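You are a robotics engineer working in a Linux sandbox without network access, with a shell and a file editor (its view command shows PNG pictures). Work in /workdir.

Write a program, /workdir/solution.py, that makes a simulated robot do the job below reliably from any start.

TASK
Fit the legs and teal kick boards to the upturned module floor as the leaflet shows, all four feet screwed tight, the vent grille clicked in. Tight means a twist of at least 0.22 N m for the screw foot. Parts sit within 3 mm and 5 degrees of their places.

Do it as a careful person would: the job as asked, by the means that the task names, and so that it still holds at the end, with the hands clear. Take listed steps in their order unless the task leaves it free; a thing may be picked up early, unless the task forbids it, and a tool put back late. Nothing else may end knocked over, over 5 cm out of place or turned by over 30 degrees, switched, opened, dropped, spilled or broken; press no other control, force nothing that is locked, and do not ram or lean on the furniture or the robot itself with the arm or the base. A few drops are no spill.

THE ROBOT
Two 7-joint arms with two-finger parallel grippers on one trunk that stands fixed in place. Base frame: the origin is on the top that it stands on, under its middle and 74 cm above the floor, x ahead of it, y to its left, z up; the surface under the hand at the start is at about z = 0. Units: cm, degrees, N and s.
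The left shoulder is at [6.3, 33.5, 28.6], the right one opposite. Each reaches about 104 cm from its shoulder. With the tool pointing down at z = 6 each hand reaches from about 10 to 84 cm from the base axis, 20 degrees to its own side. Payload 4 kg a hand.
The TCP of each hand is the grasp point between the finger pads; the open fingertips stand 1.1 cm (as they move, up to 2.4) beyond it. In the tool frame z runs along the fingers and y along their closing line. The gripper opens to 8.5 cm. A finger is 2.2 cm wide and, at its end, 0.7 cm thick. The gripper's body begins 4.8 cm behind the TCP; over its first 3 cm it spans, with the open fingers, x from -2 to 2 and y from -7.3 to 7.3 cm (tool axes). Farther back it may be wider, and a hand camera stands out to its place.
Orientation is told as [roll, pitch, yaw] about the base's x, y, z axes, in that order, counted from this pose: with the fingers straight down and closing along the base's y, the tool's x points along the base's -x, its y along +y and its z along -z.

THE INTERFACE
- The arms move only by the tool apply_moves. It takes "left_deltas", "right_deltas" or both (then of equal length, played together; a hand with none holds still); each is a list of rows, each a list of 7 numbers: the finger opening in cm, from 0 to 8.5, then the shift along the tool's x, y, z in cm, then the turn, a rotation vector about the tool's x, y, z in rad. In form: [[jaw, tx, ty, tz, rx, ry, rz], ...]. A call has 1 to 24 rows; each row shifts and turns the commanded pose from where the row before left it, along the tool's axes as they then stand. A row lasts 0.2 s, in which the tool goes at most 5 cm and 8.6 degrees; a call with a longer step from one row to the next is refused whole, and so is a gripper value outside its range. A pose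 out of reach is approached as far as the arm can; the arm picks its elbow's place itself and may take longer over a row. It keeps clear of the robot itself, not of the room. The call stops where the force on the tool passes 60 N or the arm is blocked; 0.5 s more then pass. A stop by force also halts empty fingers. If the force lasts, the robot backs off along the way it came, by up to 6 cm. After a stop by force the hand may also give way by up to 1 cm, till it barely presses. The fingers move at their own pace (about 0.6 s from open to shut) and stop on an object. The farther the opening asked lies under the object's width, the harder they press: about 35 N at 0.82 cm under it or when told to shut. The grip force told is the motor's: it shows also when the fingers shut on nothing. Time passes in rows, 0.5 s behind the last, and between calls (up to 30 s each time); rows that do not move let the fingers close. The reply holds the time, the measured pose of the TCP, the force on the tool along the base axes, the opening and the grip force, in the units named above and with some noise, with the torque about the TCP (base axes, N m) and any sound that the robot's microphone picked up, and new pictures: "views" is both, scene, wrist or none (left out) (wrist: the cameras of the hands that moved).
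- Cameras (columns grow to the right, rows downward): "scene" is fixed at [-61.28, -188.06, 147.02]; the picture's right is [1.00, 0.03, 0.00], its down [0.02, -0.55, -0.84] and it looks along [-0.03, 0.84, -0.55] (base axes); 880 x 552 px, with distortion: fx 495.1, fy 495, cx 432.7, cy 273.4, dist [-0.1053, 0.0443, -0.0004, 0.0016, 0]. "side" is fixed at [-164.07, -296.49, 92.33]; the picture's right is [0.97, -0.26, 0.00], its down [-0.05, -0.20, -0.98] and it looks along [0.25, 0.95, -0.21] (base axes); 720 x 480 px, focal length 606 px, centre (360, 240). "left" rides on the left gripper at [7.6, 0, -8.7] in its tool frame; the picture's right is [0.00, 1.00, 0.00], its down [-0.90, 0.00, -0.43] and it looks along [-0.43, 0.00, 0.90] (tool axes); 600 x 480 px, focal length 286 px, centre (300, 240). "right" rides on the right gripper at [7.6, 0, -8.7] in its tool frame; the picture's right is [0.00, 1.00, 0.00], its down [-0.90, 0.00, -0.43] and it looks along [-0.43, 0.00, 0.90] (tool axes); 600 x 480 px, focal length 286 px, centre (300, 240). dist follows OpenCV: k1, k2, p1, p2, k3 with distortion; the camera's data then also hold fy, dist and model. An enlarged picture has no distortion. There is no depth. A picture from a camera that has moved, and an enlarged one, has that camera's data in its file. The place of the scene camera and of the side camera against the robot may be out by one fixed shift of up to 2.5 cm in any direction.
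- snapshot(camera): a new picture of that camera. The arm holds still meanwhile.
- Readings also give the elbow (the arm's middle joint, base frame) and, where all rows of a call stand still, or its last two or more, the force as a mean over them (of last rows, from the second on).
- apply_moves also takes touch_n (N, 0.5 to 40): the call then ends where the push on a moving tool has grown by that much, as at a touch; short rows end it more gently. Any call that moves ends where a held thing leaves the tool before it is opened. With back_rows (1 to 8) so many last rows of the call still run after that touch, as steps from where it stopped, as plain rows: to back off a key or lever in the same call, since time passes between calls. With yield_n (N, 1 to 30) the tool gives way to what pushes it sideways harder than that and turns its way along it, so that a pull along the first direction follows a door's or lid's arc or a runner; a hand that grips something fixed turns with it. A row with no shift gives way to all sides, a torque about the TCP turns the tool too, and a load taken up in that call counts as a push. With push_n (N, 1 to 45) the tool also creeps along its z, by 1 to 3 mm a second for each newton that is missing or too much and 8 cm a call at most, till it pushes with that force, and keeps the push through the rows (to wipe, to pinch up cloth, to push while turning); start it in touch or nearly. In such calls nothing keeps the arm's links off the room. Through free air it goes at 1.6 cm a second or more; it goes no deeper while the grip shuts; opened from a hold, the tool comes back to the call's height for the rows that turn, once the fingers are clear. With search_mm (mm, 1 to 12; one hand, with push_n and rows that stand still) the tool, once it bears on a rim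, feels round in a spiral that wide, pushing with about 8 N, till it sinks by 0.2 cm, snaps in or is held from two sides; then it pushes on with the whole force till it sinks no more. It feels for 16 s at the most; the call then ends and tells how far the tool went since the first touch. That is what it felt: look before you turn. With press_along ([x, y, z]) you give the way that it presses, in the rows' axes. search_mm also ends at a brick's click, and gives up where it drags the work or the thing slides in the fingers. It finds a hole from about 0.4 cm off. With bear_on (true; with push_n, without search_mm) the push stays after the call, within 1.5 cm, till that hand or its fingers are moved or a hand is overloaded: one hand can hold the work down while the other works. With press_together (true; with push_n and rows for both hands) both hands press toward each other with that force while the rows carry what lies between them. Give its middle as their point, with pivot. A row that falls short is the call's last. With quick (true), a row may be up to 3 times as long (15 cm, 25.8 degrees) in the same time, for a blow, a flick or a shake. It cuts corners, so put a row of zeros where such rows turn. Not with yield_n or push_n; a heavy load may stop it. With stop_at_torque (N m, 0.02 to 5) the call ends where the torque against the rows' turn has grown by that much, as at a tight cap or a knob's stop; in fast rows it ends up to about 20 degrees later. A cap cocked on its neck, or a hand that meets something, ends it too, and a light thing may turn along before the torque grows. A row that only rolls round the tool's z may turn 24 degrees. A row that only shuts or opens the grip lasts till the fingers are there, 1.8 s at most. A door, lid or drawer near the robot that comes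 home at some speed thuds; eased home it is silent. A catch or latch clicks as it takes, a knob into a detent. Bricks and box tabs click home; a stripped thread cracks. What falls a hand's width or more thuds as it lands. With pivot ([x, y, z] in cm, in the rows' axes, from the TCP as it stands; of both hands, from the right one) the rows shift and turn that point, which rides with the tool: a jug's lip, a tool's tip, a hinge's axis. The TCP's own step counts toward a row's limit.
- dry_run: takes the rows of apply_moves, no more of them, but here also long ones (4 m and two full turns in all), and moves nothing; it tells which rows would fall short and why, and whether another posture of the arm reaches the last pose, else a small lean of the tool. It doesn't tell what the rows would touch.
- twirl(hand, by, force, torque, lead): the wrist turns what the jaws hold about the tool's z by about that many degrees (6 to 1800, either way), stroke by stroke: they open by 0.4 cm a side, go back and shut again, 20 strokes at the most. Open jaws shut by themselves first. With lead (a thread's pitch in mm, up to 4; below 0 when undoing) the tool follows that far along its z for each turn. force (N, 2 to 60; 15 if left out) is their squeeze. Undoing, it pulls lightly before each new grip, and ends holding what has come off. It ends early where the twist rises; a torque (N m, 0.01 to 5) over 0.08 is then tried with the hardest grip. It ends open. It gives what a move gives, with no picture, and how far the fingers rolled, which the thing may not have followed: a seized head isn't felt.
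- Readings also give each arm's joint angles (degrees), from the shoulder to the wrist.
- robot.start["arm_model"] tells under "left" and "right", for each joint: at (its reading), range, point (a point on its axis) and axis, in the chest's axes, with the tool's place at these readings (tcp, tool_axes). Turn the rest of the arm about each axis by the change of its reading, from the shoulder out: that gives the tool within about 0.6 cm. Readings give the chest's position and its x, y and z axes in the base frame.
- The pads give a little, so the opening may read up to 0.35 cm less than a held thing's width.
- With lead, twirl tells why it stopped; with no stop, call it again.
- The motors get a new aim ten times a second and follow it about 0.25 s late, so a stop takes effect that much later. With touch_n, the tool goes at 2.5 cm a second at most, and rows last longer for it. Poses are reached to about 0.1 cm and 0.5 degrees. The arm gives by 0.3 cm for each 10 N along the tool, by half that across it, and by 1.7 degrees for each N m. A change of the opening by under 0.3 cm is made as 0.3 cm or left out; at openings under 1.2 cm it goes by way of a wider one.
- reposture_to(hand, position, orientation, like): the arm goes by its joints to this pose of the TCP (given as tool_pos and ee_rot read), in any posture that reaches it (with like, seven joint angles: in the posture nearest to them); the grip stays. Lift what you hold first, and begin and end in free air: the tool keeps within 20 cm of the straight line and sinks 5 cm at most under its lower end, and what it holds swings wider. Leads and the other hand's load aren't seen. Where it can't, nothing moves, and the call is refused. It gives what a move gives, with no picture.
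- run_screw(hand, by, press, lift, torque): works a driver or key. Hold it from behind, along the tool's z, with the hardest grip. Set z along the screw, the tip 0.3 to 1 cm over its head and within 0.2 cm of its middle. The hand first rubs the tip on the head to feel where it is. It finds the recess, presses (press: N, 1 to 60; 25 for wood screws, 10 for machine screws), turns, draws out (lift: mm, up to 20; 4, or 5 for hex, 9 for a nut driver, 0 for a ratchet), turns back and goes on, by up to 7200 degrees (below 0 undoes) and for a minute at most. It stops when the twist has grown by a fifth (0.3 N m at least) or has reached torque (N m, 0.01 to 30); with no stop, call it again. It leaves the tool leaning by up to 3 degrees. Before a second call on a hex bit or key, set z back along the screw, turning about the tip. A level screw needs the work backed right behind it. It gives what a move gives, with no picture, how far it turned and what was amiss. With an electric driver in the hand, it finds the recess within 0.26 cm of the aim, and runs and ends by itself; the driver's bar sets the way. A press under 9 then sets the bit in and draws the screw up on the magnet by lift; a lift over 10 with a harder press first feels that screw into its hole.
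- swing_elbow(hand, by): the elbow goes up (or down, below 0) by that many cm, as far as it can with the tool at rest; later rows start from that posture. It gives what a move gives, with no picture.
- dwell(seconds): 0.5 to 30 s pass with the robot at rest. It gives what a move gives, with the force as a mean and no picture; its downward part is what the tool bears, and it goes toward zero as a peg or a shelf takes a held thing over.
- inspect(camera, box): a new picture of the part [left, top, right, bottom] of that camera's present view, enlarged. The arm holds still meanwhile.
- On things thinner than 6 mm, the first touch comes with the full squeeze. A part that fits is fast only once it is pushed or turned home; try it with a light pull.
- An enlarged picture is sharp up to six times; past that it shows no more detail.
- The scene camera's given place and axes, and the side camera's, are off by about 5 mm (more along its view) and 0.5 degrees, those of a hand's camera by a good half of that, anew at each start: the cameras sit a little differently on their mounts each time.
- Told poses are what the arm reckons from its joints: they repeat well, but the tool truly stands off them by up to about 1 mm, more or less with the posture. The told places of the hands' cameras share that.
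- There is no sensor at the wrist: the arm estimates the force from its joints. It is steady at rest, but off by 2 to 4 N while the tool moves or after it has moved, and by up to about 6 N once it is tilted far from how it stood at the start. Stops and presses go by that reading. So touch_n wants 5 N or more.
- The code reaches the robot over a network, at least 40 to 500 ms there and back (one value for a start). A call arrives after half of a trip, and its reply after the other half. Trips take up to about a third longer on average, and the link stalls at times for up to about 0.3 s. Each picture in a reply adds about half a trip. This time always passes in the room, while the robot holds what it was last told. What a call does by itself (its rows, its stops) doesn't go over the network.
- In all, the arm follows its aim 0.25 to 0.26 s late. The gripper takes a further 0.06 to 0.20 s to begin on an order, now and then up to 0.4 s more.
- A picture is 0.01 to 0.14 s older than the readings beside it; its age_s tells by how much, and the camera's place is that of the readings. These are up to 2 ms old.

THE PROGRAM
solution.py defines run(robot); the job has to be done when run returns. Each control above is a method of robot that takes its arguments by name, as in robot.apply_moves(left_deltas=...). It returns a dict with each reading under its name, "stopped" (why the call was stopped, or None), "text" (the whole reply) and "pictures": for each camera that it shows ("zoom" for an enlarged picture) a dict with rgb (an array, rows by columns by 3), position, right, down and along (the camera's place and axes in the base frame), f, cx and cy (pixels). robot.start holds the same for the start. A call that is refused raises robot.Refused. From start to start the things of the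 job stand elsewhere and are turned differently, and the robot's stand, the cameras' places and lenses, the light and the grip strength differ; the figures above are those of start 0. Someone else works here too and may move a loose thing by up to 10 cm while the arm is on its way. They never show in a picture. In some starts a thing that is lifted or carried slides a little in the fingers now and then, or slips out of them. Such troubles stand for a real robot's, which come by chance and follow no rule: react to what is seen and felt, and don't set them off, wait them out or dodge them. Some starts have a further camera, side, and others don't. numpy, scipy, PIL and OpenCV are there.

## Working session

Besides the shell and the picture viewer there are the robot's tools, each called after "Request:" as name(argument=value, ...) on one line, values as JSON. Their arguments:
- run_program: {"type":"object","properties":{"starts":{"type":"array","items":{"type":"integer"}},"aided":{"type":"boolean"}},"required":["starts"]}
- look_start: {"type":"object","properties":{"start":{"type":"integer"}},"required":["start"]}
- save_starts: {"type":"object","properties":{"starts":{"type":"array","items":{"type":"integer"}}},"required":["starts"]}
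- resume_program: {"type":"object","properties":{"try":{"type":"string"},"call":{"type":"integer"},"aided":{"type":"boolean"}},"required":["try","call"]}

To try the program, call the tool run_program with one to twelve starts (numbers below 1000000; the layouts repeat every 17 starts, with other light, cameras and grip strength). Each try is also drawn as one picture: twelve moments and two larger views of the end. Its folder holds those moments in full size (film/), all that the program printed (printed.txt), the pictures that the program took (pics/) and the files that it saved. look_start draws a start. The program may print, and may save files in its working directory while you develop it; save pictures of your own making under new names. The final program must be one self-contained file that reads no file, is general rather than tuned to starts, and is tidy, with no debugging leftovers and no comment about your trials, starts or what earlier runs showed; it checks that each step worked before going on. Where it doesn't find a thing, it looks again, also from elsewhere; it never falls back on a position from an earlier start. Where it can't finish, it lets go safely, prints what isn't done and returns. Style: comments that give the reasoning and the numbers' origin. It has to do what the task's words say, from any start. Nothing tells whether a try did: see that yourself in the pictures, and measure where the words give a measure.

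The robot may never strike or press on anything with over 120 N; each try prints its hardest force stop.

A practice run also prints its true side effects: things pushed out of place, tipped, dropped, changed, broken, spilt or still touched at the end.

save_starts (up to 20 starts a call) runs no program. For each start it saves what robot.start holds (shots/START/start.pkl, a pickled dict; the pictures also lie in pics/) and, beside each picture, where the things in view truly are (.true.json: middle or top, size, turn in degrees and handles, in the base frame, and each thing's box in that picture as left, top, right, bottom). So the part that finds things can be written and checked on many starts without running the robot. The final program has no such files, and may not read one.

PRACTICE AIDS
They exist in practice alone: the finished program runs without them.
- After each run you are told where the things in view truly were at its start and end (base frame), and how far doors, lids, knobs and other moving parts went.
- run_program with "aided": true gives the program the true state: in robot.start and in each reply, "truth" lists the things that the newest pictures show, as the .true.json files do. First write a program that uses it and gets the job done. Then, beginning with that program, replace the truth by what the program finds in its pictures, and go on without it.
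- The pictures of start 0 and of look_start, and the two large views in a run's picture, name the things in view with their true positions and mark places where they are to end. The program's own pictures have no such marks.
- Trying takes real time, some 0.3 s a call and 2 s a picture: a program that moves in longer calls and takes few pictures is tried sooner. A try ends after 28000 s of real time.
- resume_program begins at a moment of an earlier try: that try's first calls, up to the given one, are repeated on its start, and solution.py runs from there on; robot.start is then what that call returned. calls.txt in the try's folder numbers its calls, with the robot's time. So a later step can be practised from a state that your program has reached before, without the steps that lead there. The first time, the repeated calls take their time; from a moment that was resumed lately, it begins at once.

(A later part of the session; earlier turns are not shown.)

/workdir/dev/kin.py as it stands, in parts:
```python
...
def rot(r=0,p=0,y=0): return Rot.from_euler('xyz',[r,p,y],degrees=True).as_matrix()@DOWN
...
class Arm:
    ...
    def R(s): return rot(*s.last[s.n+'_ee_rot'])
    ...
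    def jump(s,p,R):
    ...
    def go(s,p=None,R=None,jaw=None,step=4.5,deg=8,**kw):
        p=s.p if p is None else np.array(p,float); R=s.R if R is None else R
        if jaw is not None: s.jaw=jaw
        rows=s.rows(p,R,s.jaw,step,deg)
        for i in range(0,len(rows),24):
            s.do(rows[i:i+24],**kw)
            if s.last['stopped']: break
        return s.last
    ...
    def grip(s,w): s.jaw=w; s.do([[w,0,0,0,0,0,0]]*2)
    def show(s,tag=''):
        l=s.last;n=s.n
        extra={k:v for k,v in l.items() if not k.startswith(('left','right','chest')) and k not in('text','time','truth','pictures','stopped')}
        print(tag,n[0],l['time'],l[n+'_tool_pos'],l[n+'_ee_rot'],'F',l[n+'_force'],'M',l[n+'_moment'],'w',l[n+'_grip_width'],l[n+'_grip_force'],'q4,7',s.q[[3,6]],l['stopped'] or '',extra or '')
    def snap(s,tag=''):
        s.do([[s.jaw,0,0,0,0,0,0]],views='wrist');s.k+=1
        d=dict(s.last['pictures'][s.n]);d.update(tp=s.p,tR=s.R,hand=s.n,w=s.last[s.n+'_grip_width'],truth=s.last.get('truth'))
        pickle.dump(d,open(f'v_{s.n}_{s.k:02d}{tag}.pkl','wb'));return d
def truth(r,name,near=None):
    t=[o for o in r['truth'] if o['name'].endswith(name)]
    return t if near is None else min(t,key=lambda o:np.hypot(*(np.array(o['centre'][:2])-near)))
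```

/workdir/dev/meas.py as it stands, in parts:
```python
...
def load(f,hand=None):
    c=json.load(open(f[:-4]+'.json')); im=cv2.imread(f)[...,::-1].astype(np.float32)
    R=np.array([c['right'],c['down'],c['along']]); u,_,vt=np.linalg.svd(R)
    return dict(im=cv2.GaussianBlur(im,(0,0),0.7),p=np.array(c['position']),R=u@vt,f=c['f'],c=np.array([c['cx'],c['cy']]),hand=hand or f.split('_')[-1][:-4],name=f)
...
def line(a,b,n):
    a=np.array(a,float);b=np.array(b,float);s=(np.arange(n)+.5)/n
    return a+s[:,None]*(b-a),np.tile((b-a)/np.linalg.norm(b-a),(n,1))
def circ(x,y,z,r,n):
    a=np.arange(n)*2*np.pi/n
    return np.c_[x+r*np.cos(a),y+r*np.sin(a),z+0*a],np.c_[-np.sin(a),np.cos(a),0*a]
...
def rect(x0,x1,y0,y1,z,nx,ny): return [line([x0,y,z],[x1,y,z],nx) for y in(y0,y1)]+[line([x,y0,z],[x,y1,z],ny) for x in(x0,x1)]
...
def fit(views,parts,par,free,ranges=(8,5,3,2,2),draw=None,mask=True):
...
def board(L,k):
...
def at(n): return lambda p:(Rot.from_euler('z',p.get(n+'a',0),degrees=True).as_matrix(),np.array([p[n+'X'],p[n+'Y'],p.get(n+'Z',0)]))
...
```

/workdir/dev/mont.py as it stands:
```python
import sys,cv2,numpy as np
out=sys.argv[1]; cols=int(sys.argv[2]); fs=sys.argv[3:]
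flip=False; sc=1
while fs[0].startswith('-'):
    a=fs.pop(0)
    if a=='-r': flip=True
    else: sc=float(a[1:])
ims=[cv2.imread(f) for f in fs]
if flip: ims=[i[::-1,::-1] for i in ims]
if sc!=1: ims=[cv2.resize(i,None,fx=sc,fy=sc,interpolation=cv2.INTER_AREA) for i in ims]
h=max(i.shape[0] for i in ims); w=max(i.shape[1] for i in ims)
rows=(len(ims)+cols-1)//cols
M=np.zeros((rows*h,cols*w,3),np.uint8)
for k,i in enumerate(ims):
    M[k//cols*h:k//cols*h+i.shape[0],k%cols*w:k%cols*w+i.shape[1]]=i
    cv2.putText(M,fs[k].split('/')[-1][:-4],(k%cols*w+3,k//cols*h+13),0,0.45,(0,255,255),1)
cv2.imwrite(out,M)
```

View /workdir/pics/m1.png

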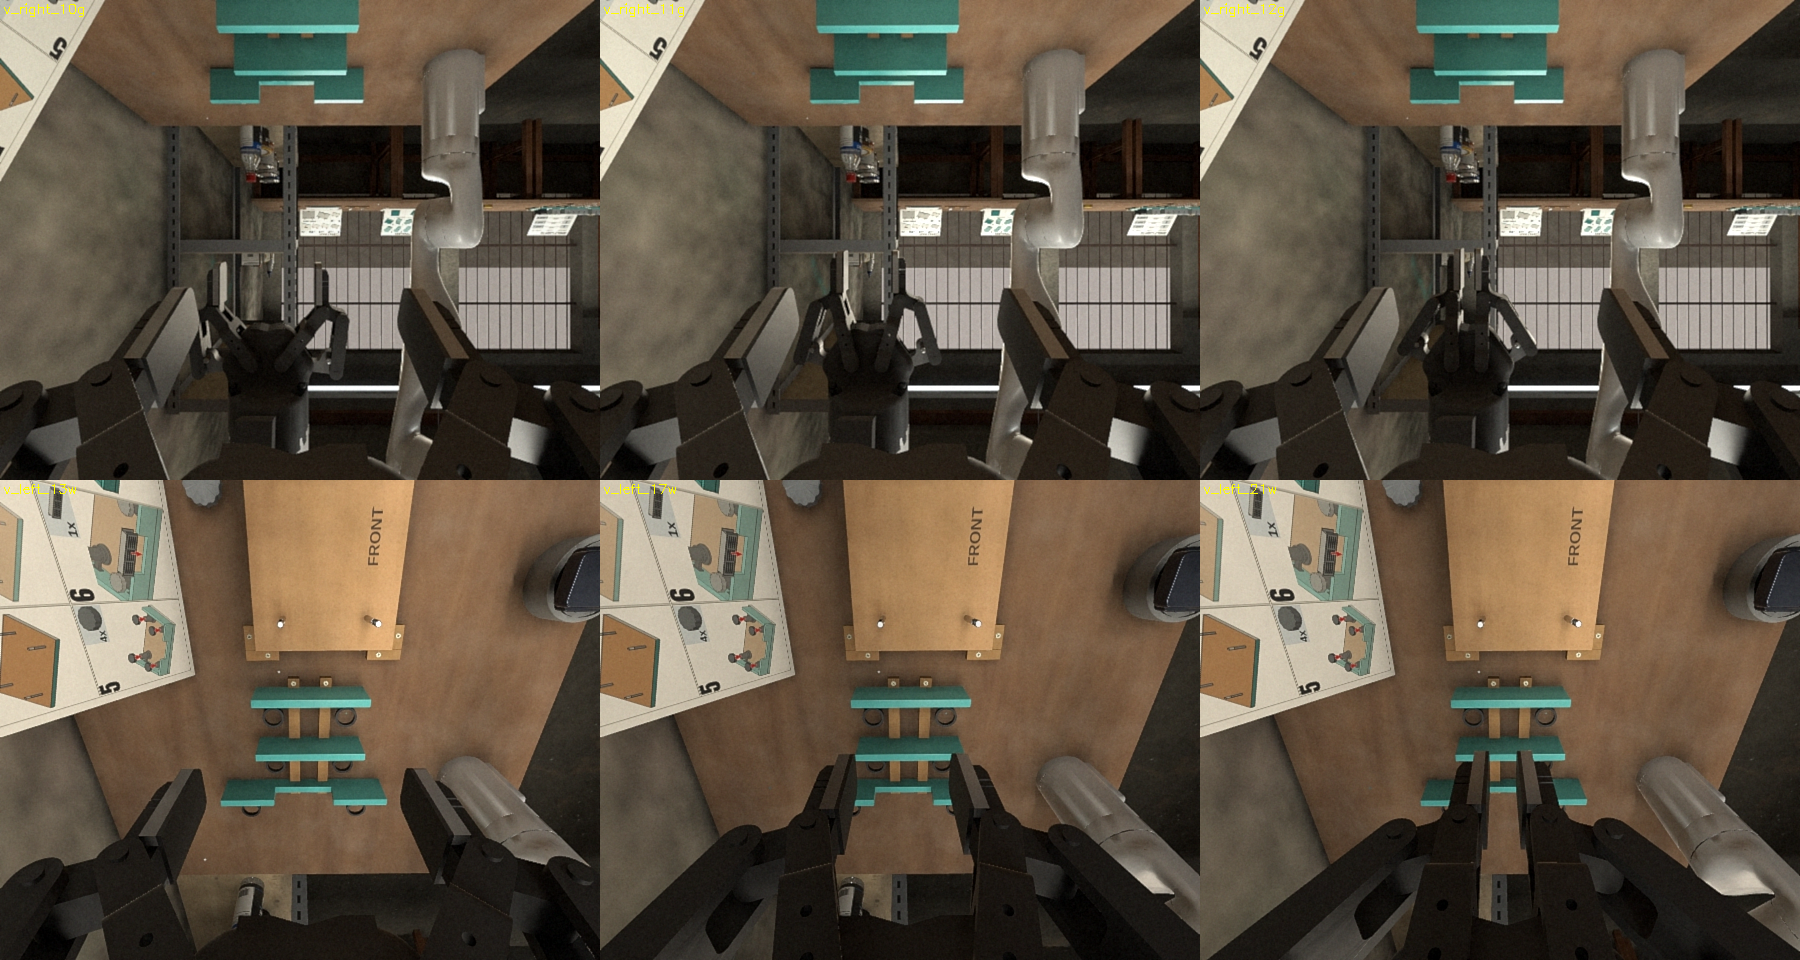

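View /workdir/pics/m2.png

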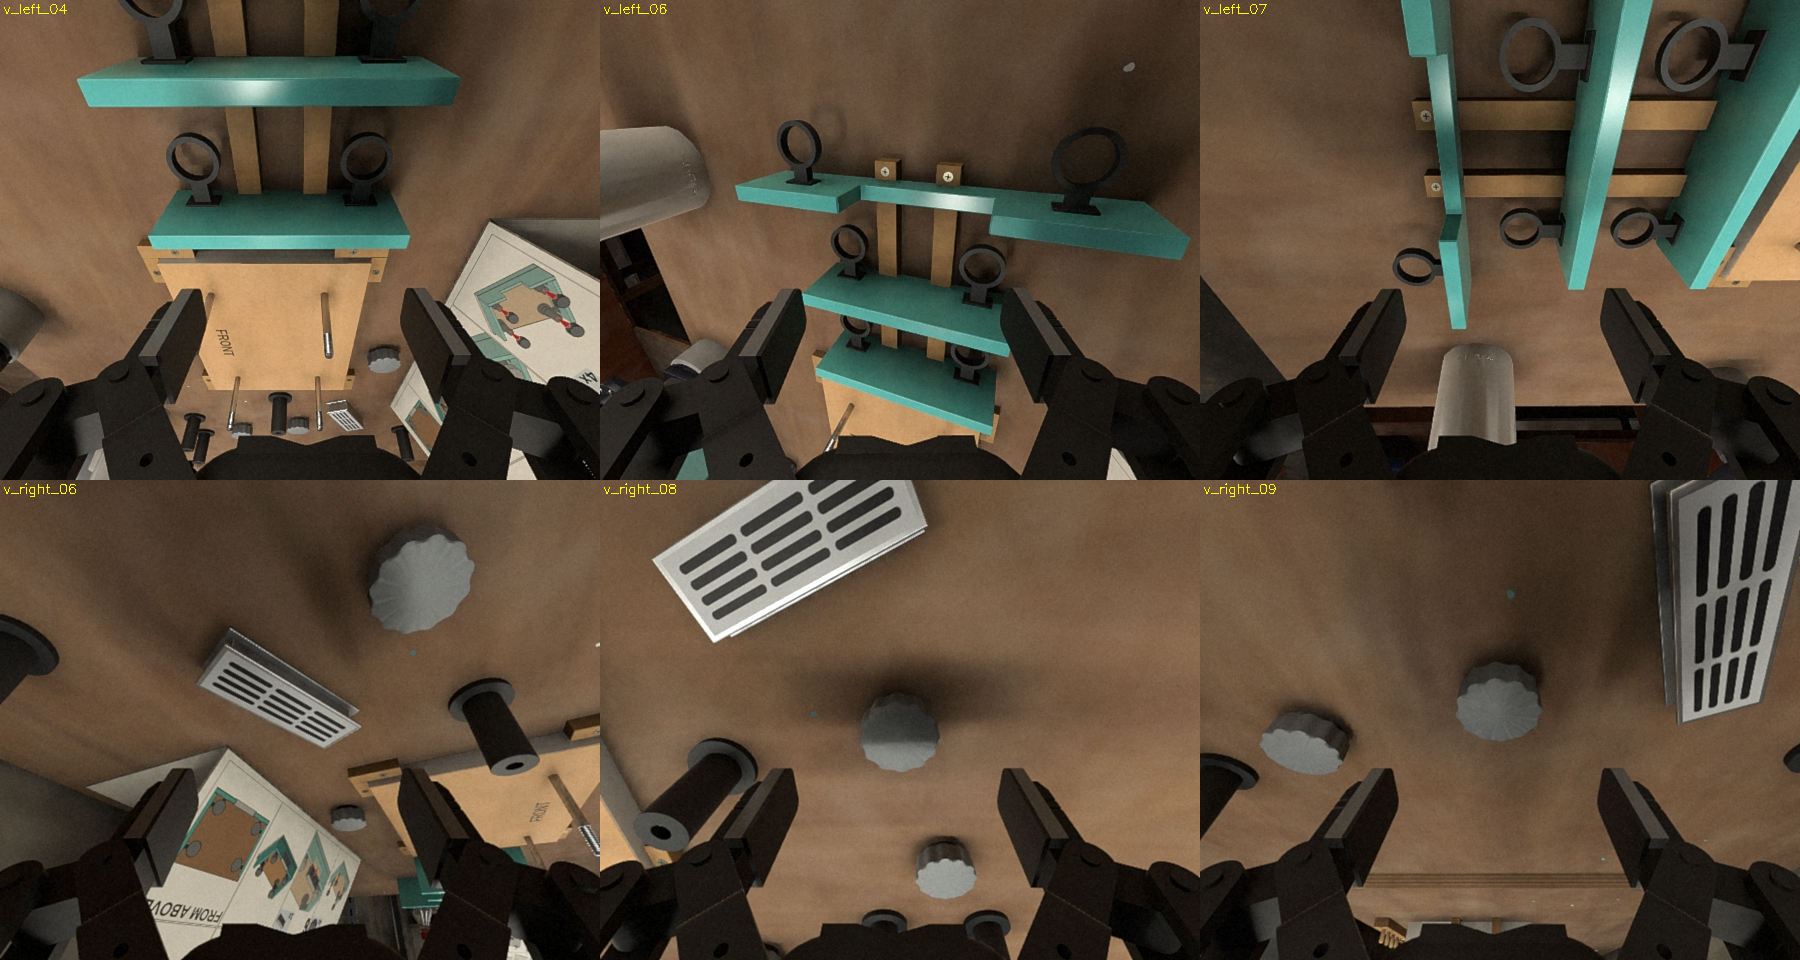

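```bash
cd /workdir; cat > dev/meas2.py <<'E'
from meas import *
import pickle
def loadp(f,mode):
    d=pickle.load(open(f,'rb'));R=np.array([d['right'],d['down'],d['along']]);u,_,vt=np.linalg.svd(R);R=u@vt
    p=d['position']
    if mode: p=d['tp']+d['tR']@[7.65,0,-8.65]
    return dict(im=cv2.GaussianBlur(d['rgb'].astype(np.float32),(0,0),.7),p=p,R=R,f=d['f'],c=np.array([d['cx'],d['cy']]),hand=d['hand'],name=f[:-3]+'png')
def lobes(z,r,a,n=72):
    t=np.arange(n)*2*np.pi/n;rr=lambda t:r+a*np.cos(12*t);P=lambda t:np.c_[rr(t)*np.cos(t),rr(t)*np.sin(t),z+0*t]
    T=P(t+1e-3)-P(t);return P(t),T/np.linalg.norm(T,axis=1)[:,None]
def foot(p,e):
    return [circ(0,0,p['oh'],p['or'],36),circ(0,0,p['ob'],p['or'],36)],[(0,0,p['ob'],p['oh'],p['or'],0)]
def grille(p,e):
    # lying: x length, y height (top at +y), z thickness
    L,H,T=p['gL']/2,p['gH']/2,p['gT']
    ed=rect(-L,L,-H,H,T,24,10)+rect(-L,L,-H,H,0,24,10)
    for i in(-1,0,1):
        for j in range(4):
            x=i*p['gdx'];y=p['gy0']-j*p['gdy'];l=p['gsl']/2;w=p['gsw']/2
            ed+=[line([x-l+w,y+s*w,T],[x+l-w,y+s*w,T],3) for s in(-1,1)]+[line([x+s*l,y-.01,T],[x+s*l,y+.01,T],1) for s in(-1,1)]
    return ed,[([-L,-H,T-.2],[L,H,T]),([-L,-H,0],[L,H,.2]),([-L+.5,-H+.5,0],[L-.5,H,T])]
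d='runs/007_start0/'
par=json.load(open('dev/par.json'));par.update(lf=.4,sr2=.35)
cams=[f'{h}{i}' for h in('left','right') for i in range(6)]
if sys.argv[1]=='a':
  for mode in(0,1):
    views=[loadp(d+f'v_left_{i:02d}.pkl',mode) for i in (4,10,11,12,13)]+[loadp(d+f'v_right_{i:02d}.pkl',mode) for i in range(1,10)]
    par=fit(views,[(floor,at('F')),(leg,at('A')),(leg,at('B'))],par,cams+'ft FX FY Fa lh lr lb lR AX AY BX BY'.split(),(4,3,2))
  json.dump(par,open('dev/par2.json','w'))
else:
  par=json.load(open('dev/par2.json'))
  par.update(sx0=-5.8,sx1=5.8,sy=3.9,sz0=.8,sz1=1.4,lx0=-9.5,lx1=9.5,ly=3.5,lz0=2.2,lz1=2.8,ro=1.75,ri=1.4,S1Y=15.5,S2Y=24.5,LY=33.5,LX=35.5)
  views=[loadp(d+f'v_left_{i:02d}.pkl',1) for i in range(1,10)]
  parts=[(board(17,'s'),at('S1')),(board(17,'s'),at('S2')),(board(28,'l'),at('L'))]
  par=fit(views,parts,par,'sx0 sx1 sy sz0 sz1 lx0 lx1 ly lz0 lz1 ro ri S1X S1Y S2X S2Y LX LY nw nz sL lL bt bh'.split()+cams[:6],(12,8,5,3,2,2),'pics/f')
  views=[loadp(d+f'v_right_{i:02d}.pkl',1) for i in range(1,10)]
  par.update(oh=2.1,ob=.6,OX=35.3,OY=-37.6,PX=23.7,PY=-40.9,gL=11,gH=3.9,gT=1.8,gdx=3.1,gy0=1.2,gdy=.72,gsl=2.8,gsw=.4,GX=44.4,GY=-33.1,Ga=115);par['or']=2.1
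  par=fit(views,[(foot,at('O')),(foot,at('P')),(grille,at('G'))],par,'oh ob or OX OY PX PY gL gH gT gdx gy0 gdy gsl gsw GX GY Ga'.split(),(4,3,2,2,2),'pics/f')
E
export PYTHONPATH=dev; python3 dev/meas2.py a; python3 dev/meas2.py b;  python3 dev/mont.py pics/m1.png 2 -0.7 pics/f_v_left_0{6,7}.png pics/f_v_right_0{4,6}.png
```

```text
Traceback (most recent call last):
  File "/workdir/dev/meas2.py", line 1, in <module>
    from meas import *
  File "/workdir/dev/meas.py", line 2, in <module>
    import numpy as np, cv2, json, glob, sys
ModuleNotFoundError: No module named 'cv2'
Traceback (most recent call last):
  File "/workdir/dev/meas2.py", line 1, in <module>
    from meas import *
  File "/workdir/dev/meas.py", line 2, in <module>
    import numpy as np, cv2, json, glob, sys
ModuleNotFoundError: No module named 'cv2'
Traceback (most recent call last):
  File "/workdir/dev/mont.py", line 1, in <module>
    import sys,cv2,numpy as np
ModuleNotFoundError: No module named 'cv2'
```

View /workdir/pics/m1.png

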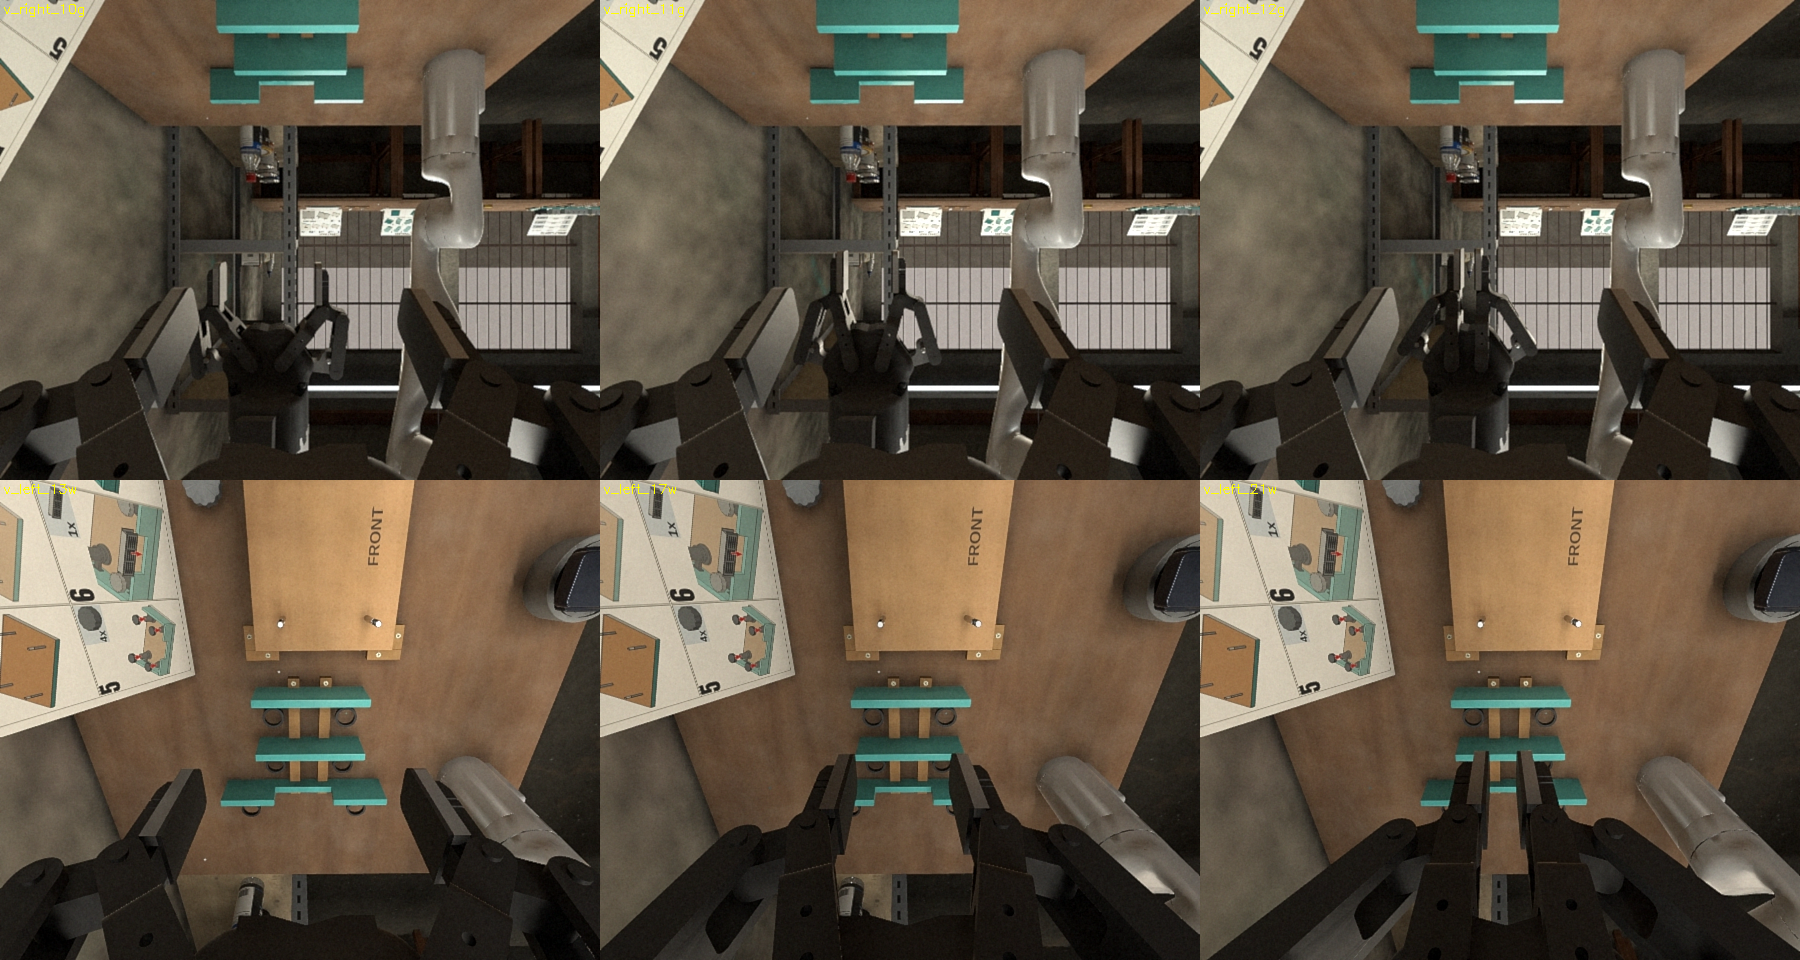

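```bash
cd /workdir; python3 dev/meas2.py a; python3 dev/meas2.py b;  python3 dev/mont.py pics/m1.png 2 -0.6 pics/f_v_left_0{6,7}.png pics/f_v_right_0{4,6}.png
```

```text
Traceback (most recent call last):
  File "/workdir/dev/meas2.py", line 27, in <module>
    views=[loadp(d+f'v_left_{i:02d}.pkl',mode) for i in (4,10,11,12,13)]+[loadp(d+f'v_right_{i:02d}.pkl',mode) for i in range(1,10)]
           ~~~~~^^^^^^^^^^^^^^^^^^^^^^^^^^^^^^
  File "/workdir/dev/meas2.py", line 4, in loadp
    d=pickle.load(open(f,'rb'));R=np.array([d['right'],d['down'],d['along']]);u,_,vt=np.linalg.svd(R);R=u@vt
                  ~~~~^^^^^^^^
FileNotFoundError: [Errno 2] No such file or directory: 'runs/007_start0/v_left_13.pkl'
Traceback (most recent call last):
  File "/workdir/dev/meas2.py", line 31, in <module>
    par=json.load(open('dev/par2.json'))
                  ~~~~^^^^^^^^^^^^^^^^^
FileNotFoundError: [Errno 2] No such file or directory: 'dev/par2.json'
[ WARN:0@0.012] global loadsave.cpp:275 findDecoder imread_('pics/f_v_left_06.png'): can't open/read file: check file path/integrity
[ WARN:0@0.012] global loadsave.cpp:275 findDecoder imread_('pics/f_v_left_07.png'): can't open/read file: check file path/integrity
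[ WARN:0@0.012] global loadsave.cpp:275 findDecoder imread_('pics/f_v_right_04.png'): can't open/read file: check file path/integrity
[ WARN:0@0.012] global loadsave.cpp:275 findDecoder imread_('pics/f_v_right_06.png'): can't open/read file: check file path/integrity
Traceback (most recent call last):
  File "/workdir/dev/mont.py", line 10, in <module>
    if sc!=1: ims=[cv2.resize(i,None,fx=sc,fy=sc,interpolation=cv2.INTER_AREA) for i in ims]
                   ~~~~~~~~~~^^^^^^^^^^^^^^^^^^^^^^^^^^^^^^^^^^^^^^^^^^^^^^^^^
cv2.error: OpenCV(4.12.0) /io/opencv/modules/imgproc/src/resize.cpp:4208: error: (-215:Assertion failed) !ssize.empty() in function 'resize'
```

```bash
cd /workdir; sed -i 's/(4,10,11,12,13)/(4,10,11,12)/' dev/meas2.py; python3 dev/meas2.py a; python3 dev/meas2.py b;  python3 dev/mont.py pics/m1.png 2 -0.6 pics/f_v_left_0{6,7}.png pics/f_v_right_0{4,6}.png
```

```text
n 2111 mad 0.263 {'left0': 0.013, 'left1': -0.004, 'left2': -0.101, 'left3': -0.135, 'left4': -0.097, 'left5': -0.208, 'right0': 0.171, 'right1': 0.233, 'right2': -0.071, 'right3': 0.297, 'right4': -0.169, 'right5': 0.149, 'ft': 1.668, 'FX': 32.524, 'FY': -5.052, 'Fa': -0.027, 'lh': 5.52, 'lr': 1.283, 'lb': 0.448, 'lR': 2.114, 'AX': 32.207, 'AY': -26.279, 'BX': 14.824, 'BY': -36.201}
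n 2121 mad 0.288 {'left0': 0.016, 'left1': -0.001, 'left2': -0.123, 'left3': -0.129, 'left4': -0.082, 'left5': -0.168, 'right0': 0.122, 'right1': 0.188, 'right2': -0.064, 'right3': 0.262, 'right4': -0.108, 'right5': 0.197, 'ft': 1.686, 'FX': 32.516, 'FY': -5.036, 'Fa': -0.083, 'lh': 5.524, 'lr': 1.278, 'lb': 0.445, 'lR': 2.11, 'AX': 32.193, 'AY': -26.216, 'BX': 14.801, 'BY': -36.078}
n 5555 mad 0.385 {'sx0': -5.802, 'sx1': 5.808, 'sy': 3.905, 'sz0': 1.052, 'sz1': 1.052, 'lx0': -9.356, 'lx1': 9.357, 'ly': 3.453, 'lz0': 2.714, 'lz1': 2.714, 'ro': 1.551, 'ri': 1.551, 'S1X': 34.531, 'S1Y': 15.484, 'S2X': 34.487, 'S2Y': 24.478, 'LX': 35.494, 'LY': 33.469, 'nw': 10.021, 'nz': 2.341, 'sL': 16.905, 'lL': 27.924, 'bt': 1.179, 'bh': 5.754, 'left0': 0.022, 'left1': 0.058, 'left2': -0.081, 'left3': -0.046, 'left4': -0.086, 'left5': -0.169}
n 1933 mad 0.369 {'oh': 2.002, 'ob': 0.719, 'or': 2.139, 'OX': 35.321, 'OY': -37.639, 'PX': 23.707, 'PY': -40.926, 'gL': 10.913, 'gH': 3.817, 'gT': 1.768, 'gdx': 3.232, 'gy0': 1.012, 'gdy': 0.68, 'gsl': 2.878, 'gsw': 0.366, 'GX': 44.431, 'GY': -33.12, 'Ga': 114.477}
```

View /workdir/pics/m1.png

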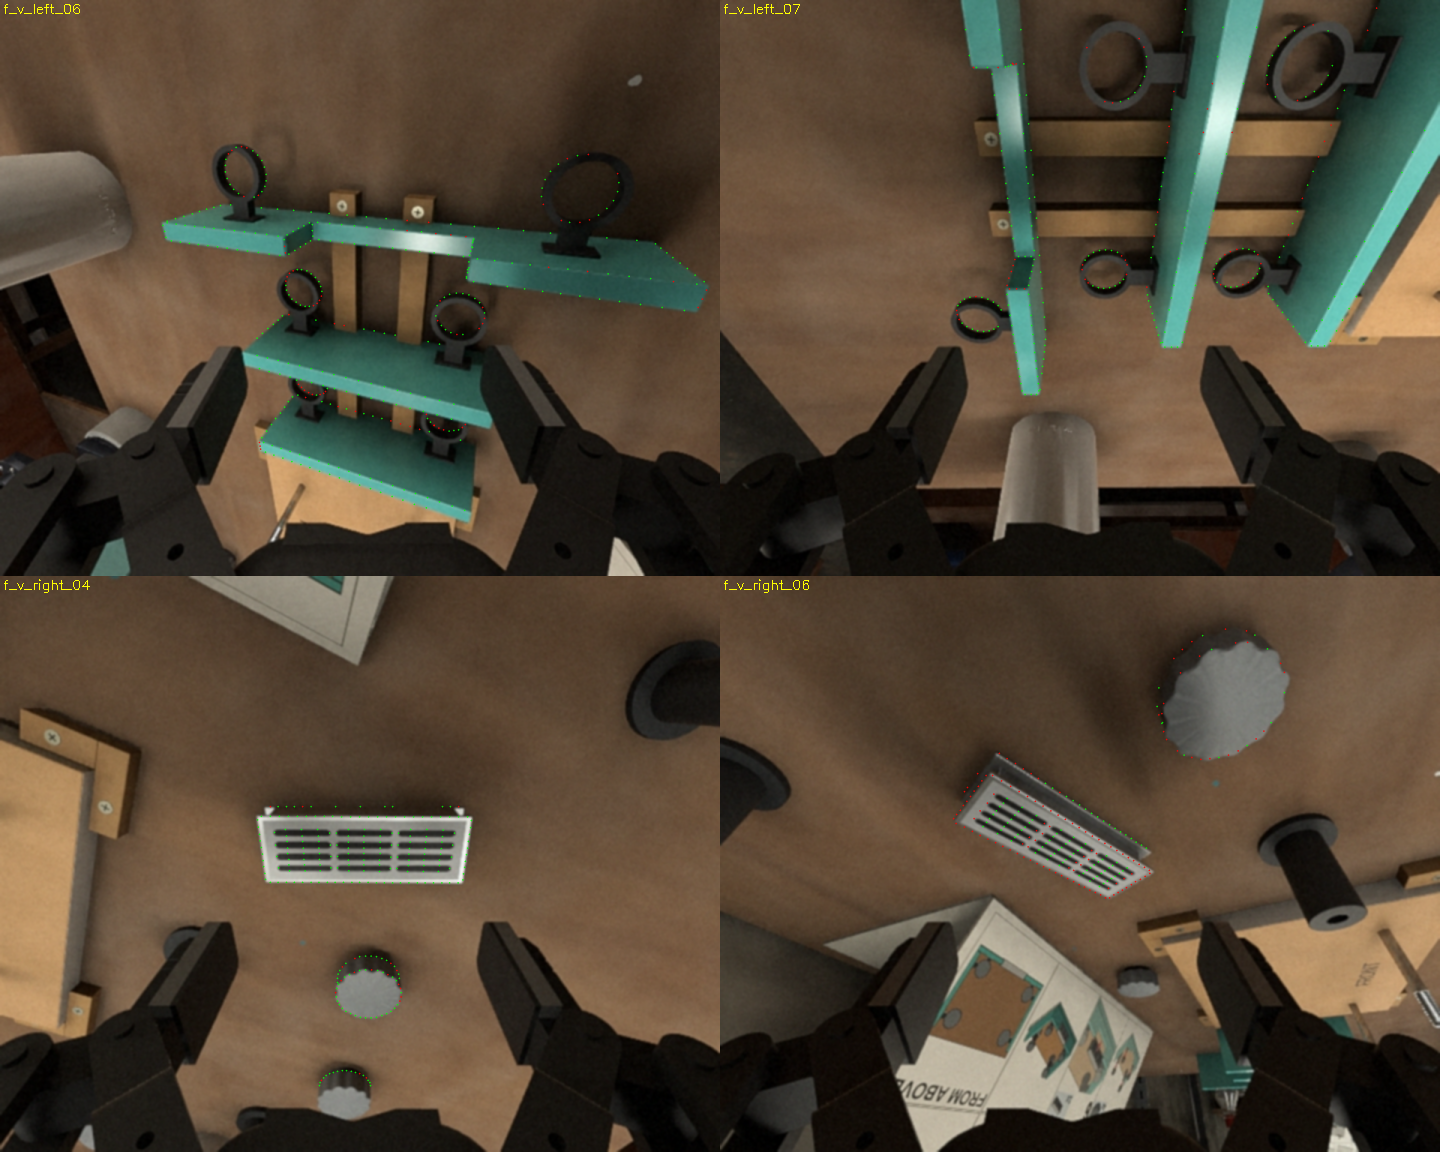

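```bash
cd /workdir; cat > dev/meas3.py <<'E'
import sys;sys.argv=['','x']
src=open('dev/meas2.py').read().split("if sys.argv[1]")[0];exec(src)
par=json.load(open('dev/par2.json'))
par.update(sx0=-5.8,sx1=5.8,sy=3.9,sz0=1.05,sz1=1.7,lx0=-9.5,lx1=9.5,ly=3.5,lz0=2.6,lz1=3.2,ro=1.72,ri=1.4,S1Y=15.48,S2Y=24.48,LY=33.47,LX=35.5,nz=2.35)
views=[loadp(d+f'v_left_{i:02d}.pkl',1) for i in range(1,10)]
parts=[(board(17,'s'),at('S1')),(board(17,'s'),at('S2')),(board(28,'l'),at('L'))]
par=fit(views,parts,par,'S1X S1Y S2X S2Y LX LY nw nz sL lL bt bh'.split()+cams[:6],(3,2))
par=fit(views,parts,par,'sx0 sx1 sy sz0 sz1 lx0 lx1 ly lz0 lz1 ro ri'.split(),(3,2.5,2,2,2,1.5,1.5),'pics/f')
par.update(r1=31.9,r2=37.1,rw=.8,rz=1.2)
def rack(p,e): return [line([x+s*p['rw'],y0,p['rz']],[x+s*p['rw'],y1,p['rz']],10) for x in(p['r1'],p['r2']) for s in(-1,1) for y0,y1 in((16.5,23.5),(25.5,32.5))],[]
par.update(ZX=0,ZY=0)
par=fit(views,parts+[(rack,at('Z'))],par,'r1 r2 rw rz'.split(),(8,5,3,2))
E
python3 dev/meas3.py
cat dev/kin.py > solution.py; cat >> solution.py <<'E'
def run(robot):
    L=Arm(robot,'left');Rr=Arm(robot,'right')
    L.jump([34,30,26],rot(0,0,90))
    g=truth(robot.start,'grille');c=np.array(g['centre'])
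    A=Rr;R=rot(0,0,114.6)
    p=c+R[:,0]*3.2;p[2]=2.5
    A.jump(p+[0,0,10],R);A.go(p+[0,0,4],R,jaw=5.5);A.go(p,R,touch_n=10);A.show('down');A.snap();A.grip(0);A.show('grip')
    A.go(p+[0,0,14],R);A.snap();A.show('up');print(truth(A.last,'grille'))
    A.jump([30,-12,28],rot(0,-90,90));A.snap();print(truth(A.last,'grille'))
    for p,o in [([30,0,24],(0,-80,-90)),([30,-4,18],(0,-100,-90))]:
        if L.jump(p,rot(*o)): L.snap();robot.inspect(camera='left',box=[200,160,400,320])
    L.jump([34,5,28],rot(0,-80,-90))
    if A.jump([30,-12,28],rot(90,0,0)):
        A.snap();print(truth(A.last,'grille'))
        for p,o in [([30,0,24],(0,-80,-90)),([30,-4,15],(0,-120,-90)),([30,-4,36],(0,-30,-90))]:
            if L.jump(p,rot(*o)): L.snap();robot.inspect(camera='left',box=[200,160,400,320])
E
```

```text
n 4712 mad 0.423 {'S1X': 34.487, 'S1Y': 15.453, 'S2X': 34.477, 'S2Y': 24.476, 'LX': 35.486, 'LY': 33.487, 'nw': 10.033, 'nz': 2.194, 'sL': 16.956, 'lL': 27.94, 'bt': 1.19, 'bh': 5.564, 'left0': 0.179, 'left1': 0.026, 'left2': -0.082, 'left3': -0.094, 'left4': -0.353, 'left5': -0.035}
n 4742 mad 0.273 {'sx0': -5.775, 'sx1': 5.814, 'sy': 3.918, 'sz0': 1.198, 'sz1': 1.925, 'lx0': -9.501, 'lx1': 9.515, 'ly': 3.45, 'lz0': 2.676, 'lz1': 3.406, 'ro': 1.717, 'ri': 1.355}
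n 5349 mad 0.281 {'r1': 32.016, 'r2': 36.996, 'rw': 0.884, 'rz': 1.262}
```

Request:
run_program(starts=[0], aided=true)

```text
start 0: the program crashed; ended at 4 s after 1 calls; force stops 0; side effects: none; picture: runs/008_start0/film.png
truly, at the start (base frame, cm): plinth leg middle [14.7, -36.0, 2.8], turned 165.0 degrees; plinth leg middle [14.7, -45.3, 2.8], turned -38.0 degrees; plinth leg middle [57.4, -43.3, 2.8], turned -99.0 degrees; plinth leg middle [32.2, -26.2, 2.8], turned -107.0 degrees; short kick board middle [34.5, 18.0, 3.4], turned 0.0 degrees; short kick board middle [34.5, 27.0, 3.4], turned 0.0 degrees; long kick board middle [35.5, 35.8, 3.4], turned 0.0 degrees; screw foot middle [35.3, -37.6, 1.1], turned 139.0 degrees; screw foot middle [23.7, -40.9, 1.1], turned -39.0 degrees; screw foot middle [47.3, -10.5, 1.1], turned -102.0 degrees; vent grille middle [44.4, -33.1, 0.9], turned 115.0 degrees; plinth leaflet middle [61.9, -8.2, 13.3], turned -90.0 degrees; module floor middle [32.5, -5.0, 4.3], turned -90.0 degrees
truly, at the end (base frame, cm): plinth leg middle [14.7, -36.0, 2.8], turned 165.0 degrees; plinth leg middle [14.7, -45.3, 2.8], turned -38.0 degrees; plinth leg middle [57.4, -43.3, 2.8], turned -99.0 degrees; plinth leg middle [32.2, -26.2, 2.8], turned -107.0 degrees; short kick board middle [34.5, 18.0, 3.4], turned 0.0 degrees; short kick board middle [34.5, 27.0, 3.4], turned 0.0 degrees; long kick board middle [35.5, 35.8, 3.4], turned 0.0 degrees; screw foot middle [35.3, -37.6, 1.1], turned 139.0 degrees; screw foot middle [23.7, -40.9, 1.1], turned -39.0 degrees; screw foot middle [47.3, -10.5, 1.1], turned -102.0 degrees; vent grille middle [44.4, -33.1, 0.9], turned 115.0 degrees; module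 floor middle [32.5, -5.0, 4.3], turned -90.0 degrees
jump dev 5.2 sink 0.0 dq 4.3 None
Traceback (most recent call last):
  File "solution.py", line 102, in run
    g=truth(robot.start,'grille');c=np.array(g['centre'])
                                             ~^^^^^^^^^^
TypeError: list indices must be integers or slices, not str
```

```bash
cd /workdir; sed -i "s/g=truth(robot.start,'grille');/g=truth(robot.start,'grille')[0];/" solution.py
```

```text
(no output)
```

Request:
run_program(starts=[0], aided=true)

```text
start 0: the program ran to its end; ended at 81 s after 30 calls; force stops 0; side effects: plinth vent is still touched; picture: runs/009_start0/film.png
truly, at the start (base frame, cm): plinth leg middle [14.7, -36.0, 2.8], turned 165.0 degrees; plinth leg middle [14.7, -45.3, 2.8], turned -38.0 degrees; plinth leg middle [57.4, -43.3, 2.8], turned -99.0 degrees; plinth leg middle [32.2, -26.2, 2.8], turned -107.0 degrees; short kick board middle [34.5, 18.0, 3.4], turned 0.0 degrees; short kick board middle [34.5, 27.0, 3.4], turned 0.0 degrees; long kick board middle [35.5, 35.8, 3.4], turned 0.0 degrees; screw foot middle [35.3, -37.6, 1.1], turned 139.0 degrees; screw foot middle [23.7, -40.9, 1.1], turned -39.0 degrees; screw foot middle [47.3, -10.5, 1.1], turned -102.0 degrees; vent grille middle [44.4, -33.1, 0.9], turned 115.0 degrees; plinth leaflet middle [61.9, -8.2, 13.3], turned -90.0 degrees; module floor middle [32.5, -5.0, 4.3], turned -90.0 degrees
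truly, at the end (base frame, cm): plinth leg middle [14.7, -36.0, 2.8], turned 165.0 degrees; plinth leg middle [14.7, -45.3, 2.8], turned -38.0 degrees; plinth leg middle [57.4, -43.3, 2.8], turned -99.0 degrees; plinth leg middle [32.2, -26.2, 2.8], turned -107.0 degrees; short kick board middle [34.5, 18.0, 3.4], turned 0.0 degrees; short kick board middle [34.5, 27.0, 3.4], turned 0.0 degrees; long kick board middle [35.5, 35.8, 3.4], turned 0.0 degrees; screw foot middle [9.7, -23.7, 1.1], turned -124.0 degrees; screw foot middle [35.3, -37.6, 1.1], turned 139.0 degrees; screw foot middle [23.7, -40.9, 1.1], turned -39.0 degrees; screw foot middle [47.3, -10.5, 1.1], turned -102.0 degrees; vent grille middle [33.2, -10.4, 28.0], turned 0.0 degrees; module floor middle [32.5, -5.0, 4.3], turned -90.0 degrees; plinth leaflet middle [61.9, -8.2, 13.3], turned -90.0 degrees
jump dev 5.2 sink 0.0 dq 4.4 None
jump dev 1.6 sink -0.0 dq 0.6 None
down r 13.8 [45.75, -35.94, 2.53] [0.1, -0.1, 114.7] F [-0.1, -0.9, -0.9] M [0.03, -0.04, 0.09] w 5.51 0.0 q4,7 [116.  -42.2]  
grip r 16.9 [45.76, -35.95, 2.54] [0.0, -0.1, 114.7] F [-0.1, -0.8, -0.9] M [0.03, -0.03, 0.09] w 3.88 34.4 q4,7 [116.  -42.1]  
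up r 19.9 [45.65, -36.02, 16.45] [-0.3, 0.1, 114.7] F [-1.1, 0.0, -0.5] M [-0.16, -0.19, 0.03] w 3.88 35.1 q4,7 [109.  -49.7]  
[{'name': 'vent grille', 'centre': [44.3, -33.1, 14.8], 'size': [11.0, 1.8, 3.9], 'yaw': 115.0, 'tilt': 90, 'foot_top_z': [13.9, 15.7]}]
solution.py:107: UserWarning: Gimbal lock detected. Setting third angle to zero since it is not possible to uniquely determine all angles.
  A.jump([30,-12,28],rot(0,-90,90));A.snap();print(truth(A.last,'grille'))
jump dev 12.4 sink 4.7 dq 0.7 None
[{'name': 'vent grille', 'centre': [30.0, -10.4, 31.2], 'size': [11.0, 1.8, 3.9], 'yaw': 24.0, 'tilt': 90, 'foot_top_z': [25.7, 36.7]}]
jump dev 21.5 sink 19.2 dq 3.7 None
refused dev 2.3 sink 0.0 it found no way there; nothing moved
refused dev 2.3 sink 0.0 it found no way there; nothing moved
refused dev 2.3 sink 0.0 it found no way there; nothing moved
refused dev 2.1 sink 0.0 it found no way there; nothing moved
no jump [30. -4. 18.]
jump dev 23.1 sink 17.9 dq 1.4 None
jump dev 0.1 sink -0.0 dq 1.6 None
[{'name': 'vent grille', 'centre': [33.2, -10.4, 28.0], 'size': [11.0, 1.8, 3.9], 'yaw': 0.0, 'tilt': 180, 'foot_top_z': [26.0, 29.9]}]
jump dev 3.2 sink 0.2 dq 0.5 None
refused dev 7.7 sink 0.0 it found no way there; nothing moved
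refused dev 7.5 sink 0.0 it found no way there; nothing moved
refused dev 7.3 sink 0.0 it found no way there; nothing moved
refused dev 7.8 sink 0.0 it found no way there; nothing moved
no jump [30. -4. 15.]
jump dev 4.2 sink -0.1 dq 3.1 None
```

```bash
cd /workdir/runs/009_start0/pics; ls *.png | tr '\n' ' '; z=($(ls *zoom.png)); r=($(ls *_right.png)); l=($(ls *_left.png)); python3 /workdir/dev/mont.py /workdir/pics/m1.png 3 -0.9 ${r[1]} ${r[2]} ${l[2]} ${z[@]}
```

```text
000_left.png 000_right.png 000_scene.png 000_side.png 006_right.png 010_right.png 013_right.png 016_left.png 017_zoom.png 026_right.png 028_left.png 030_zoom.png 037_left.png 038_zoom.png 
```

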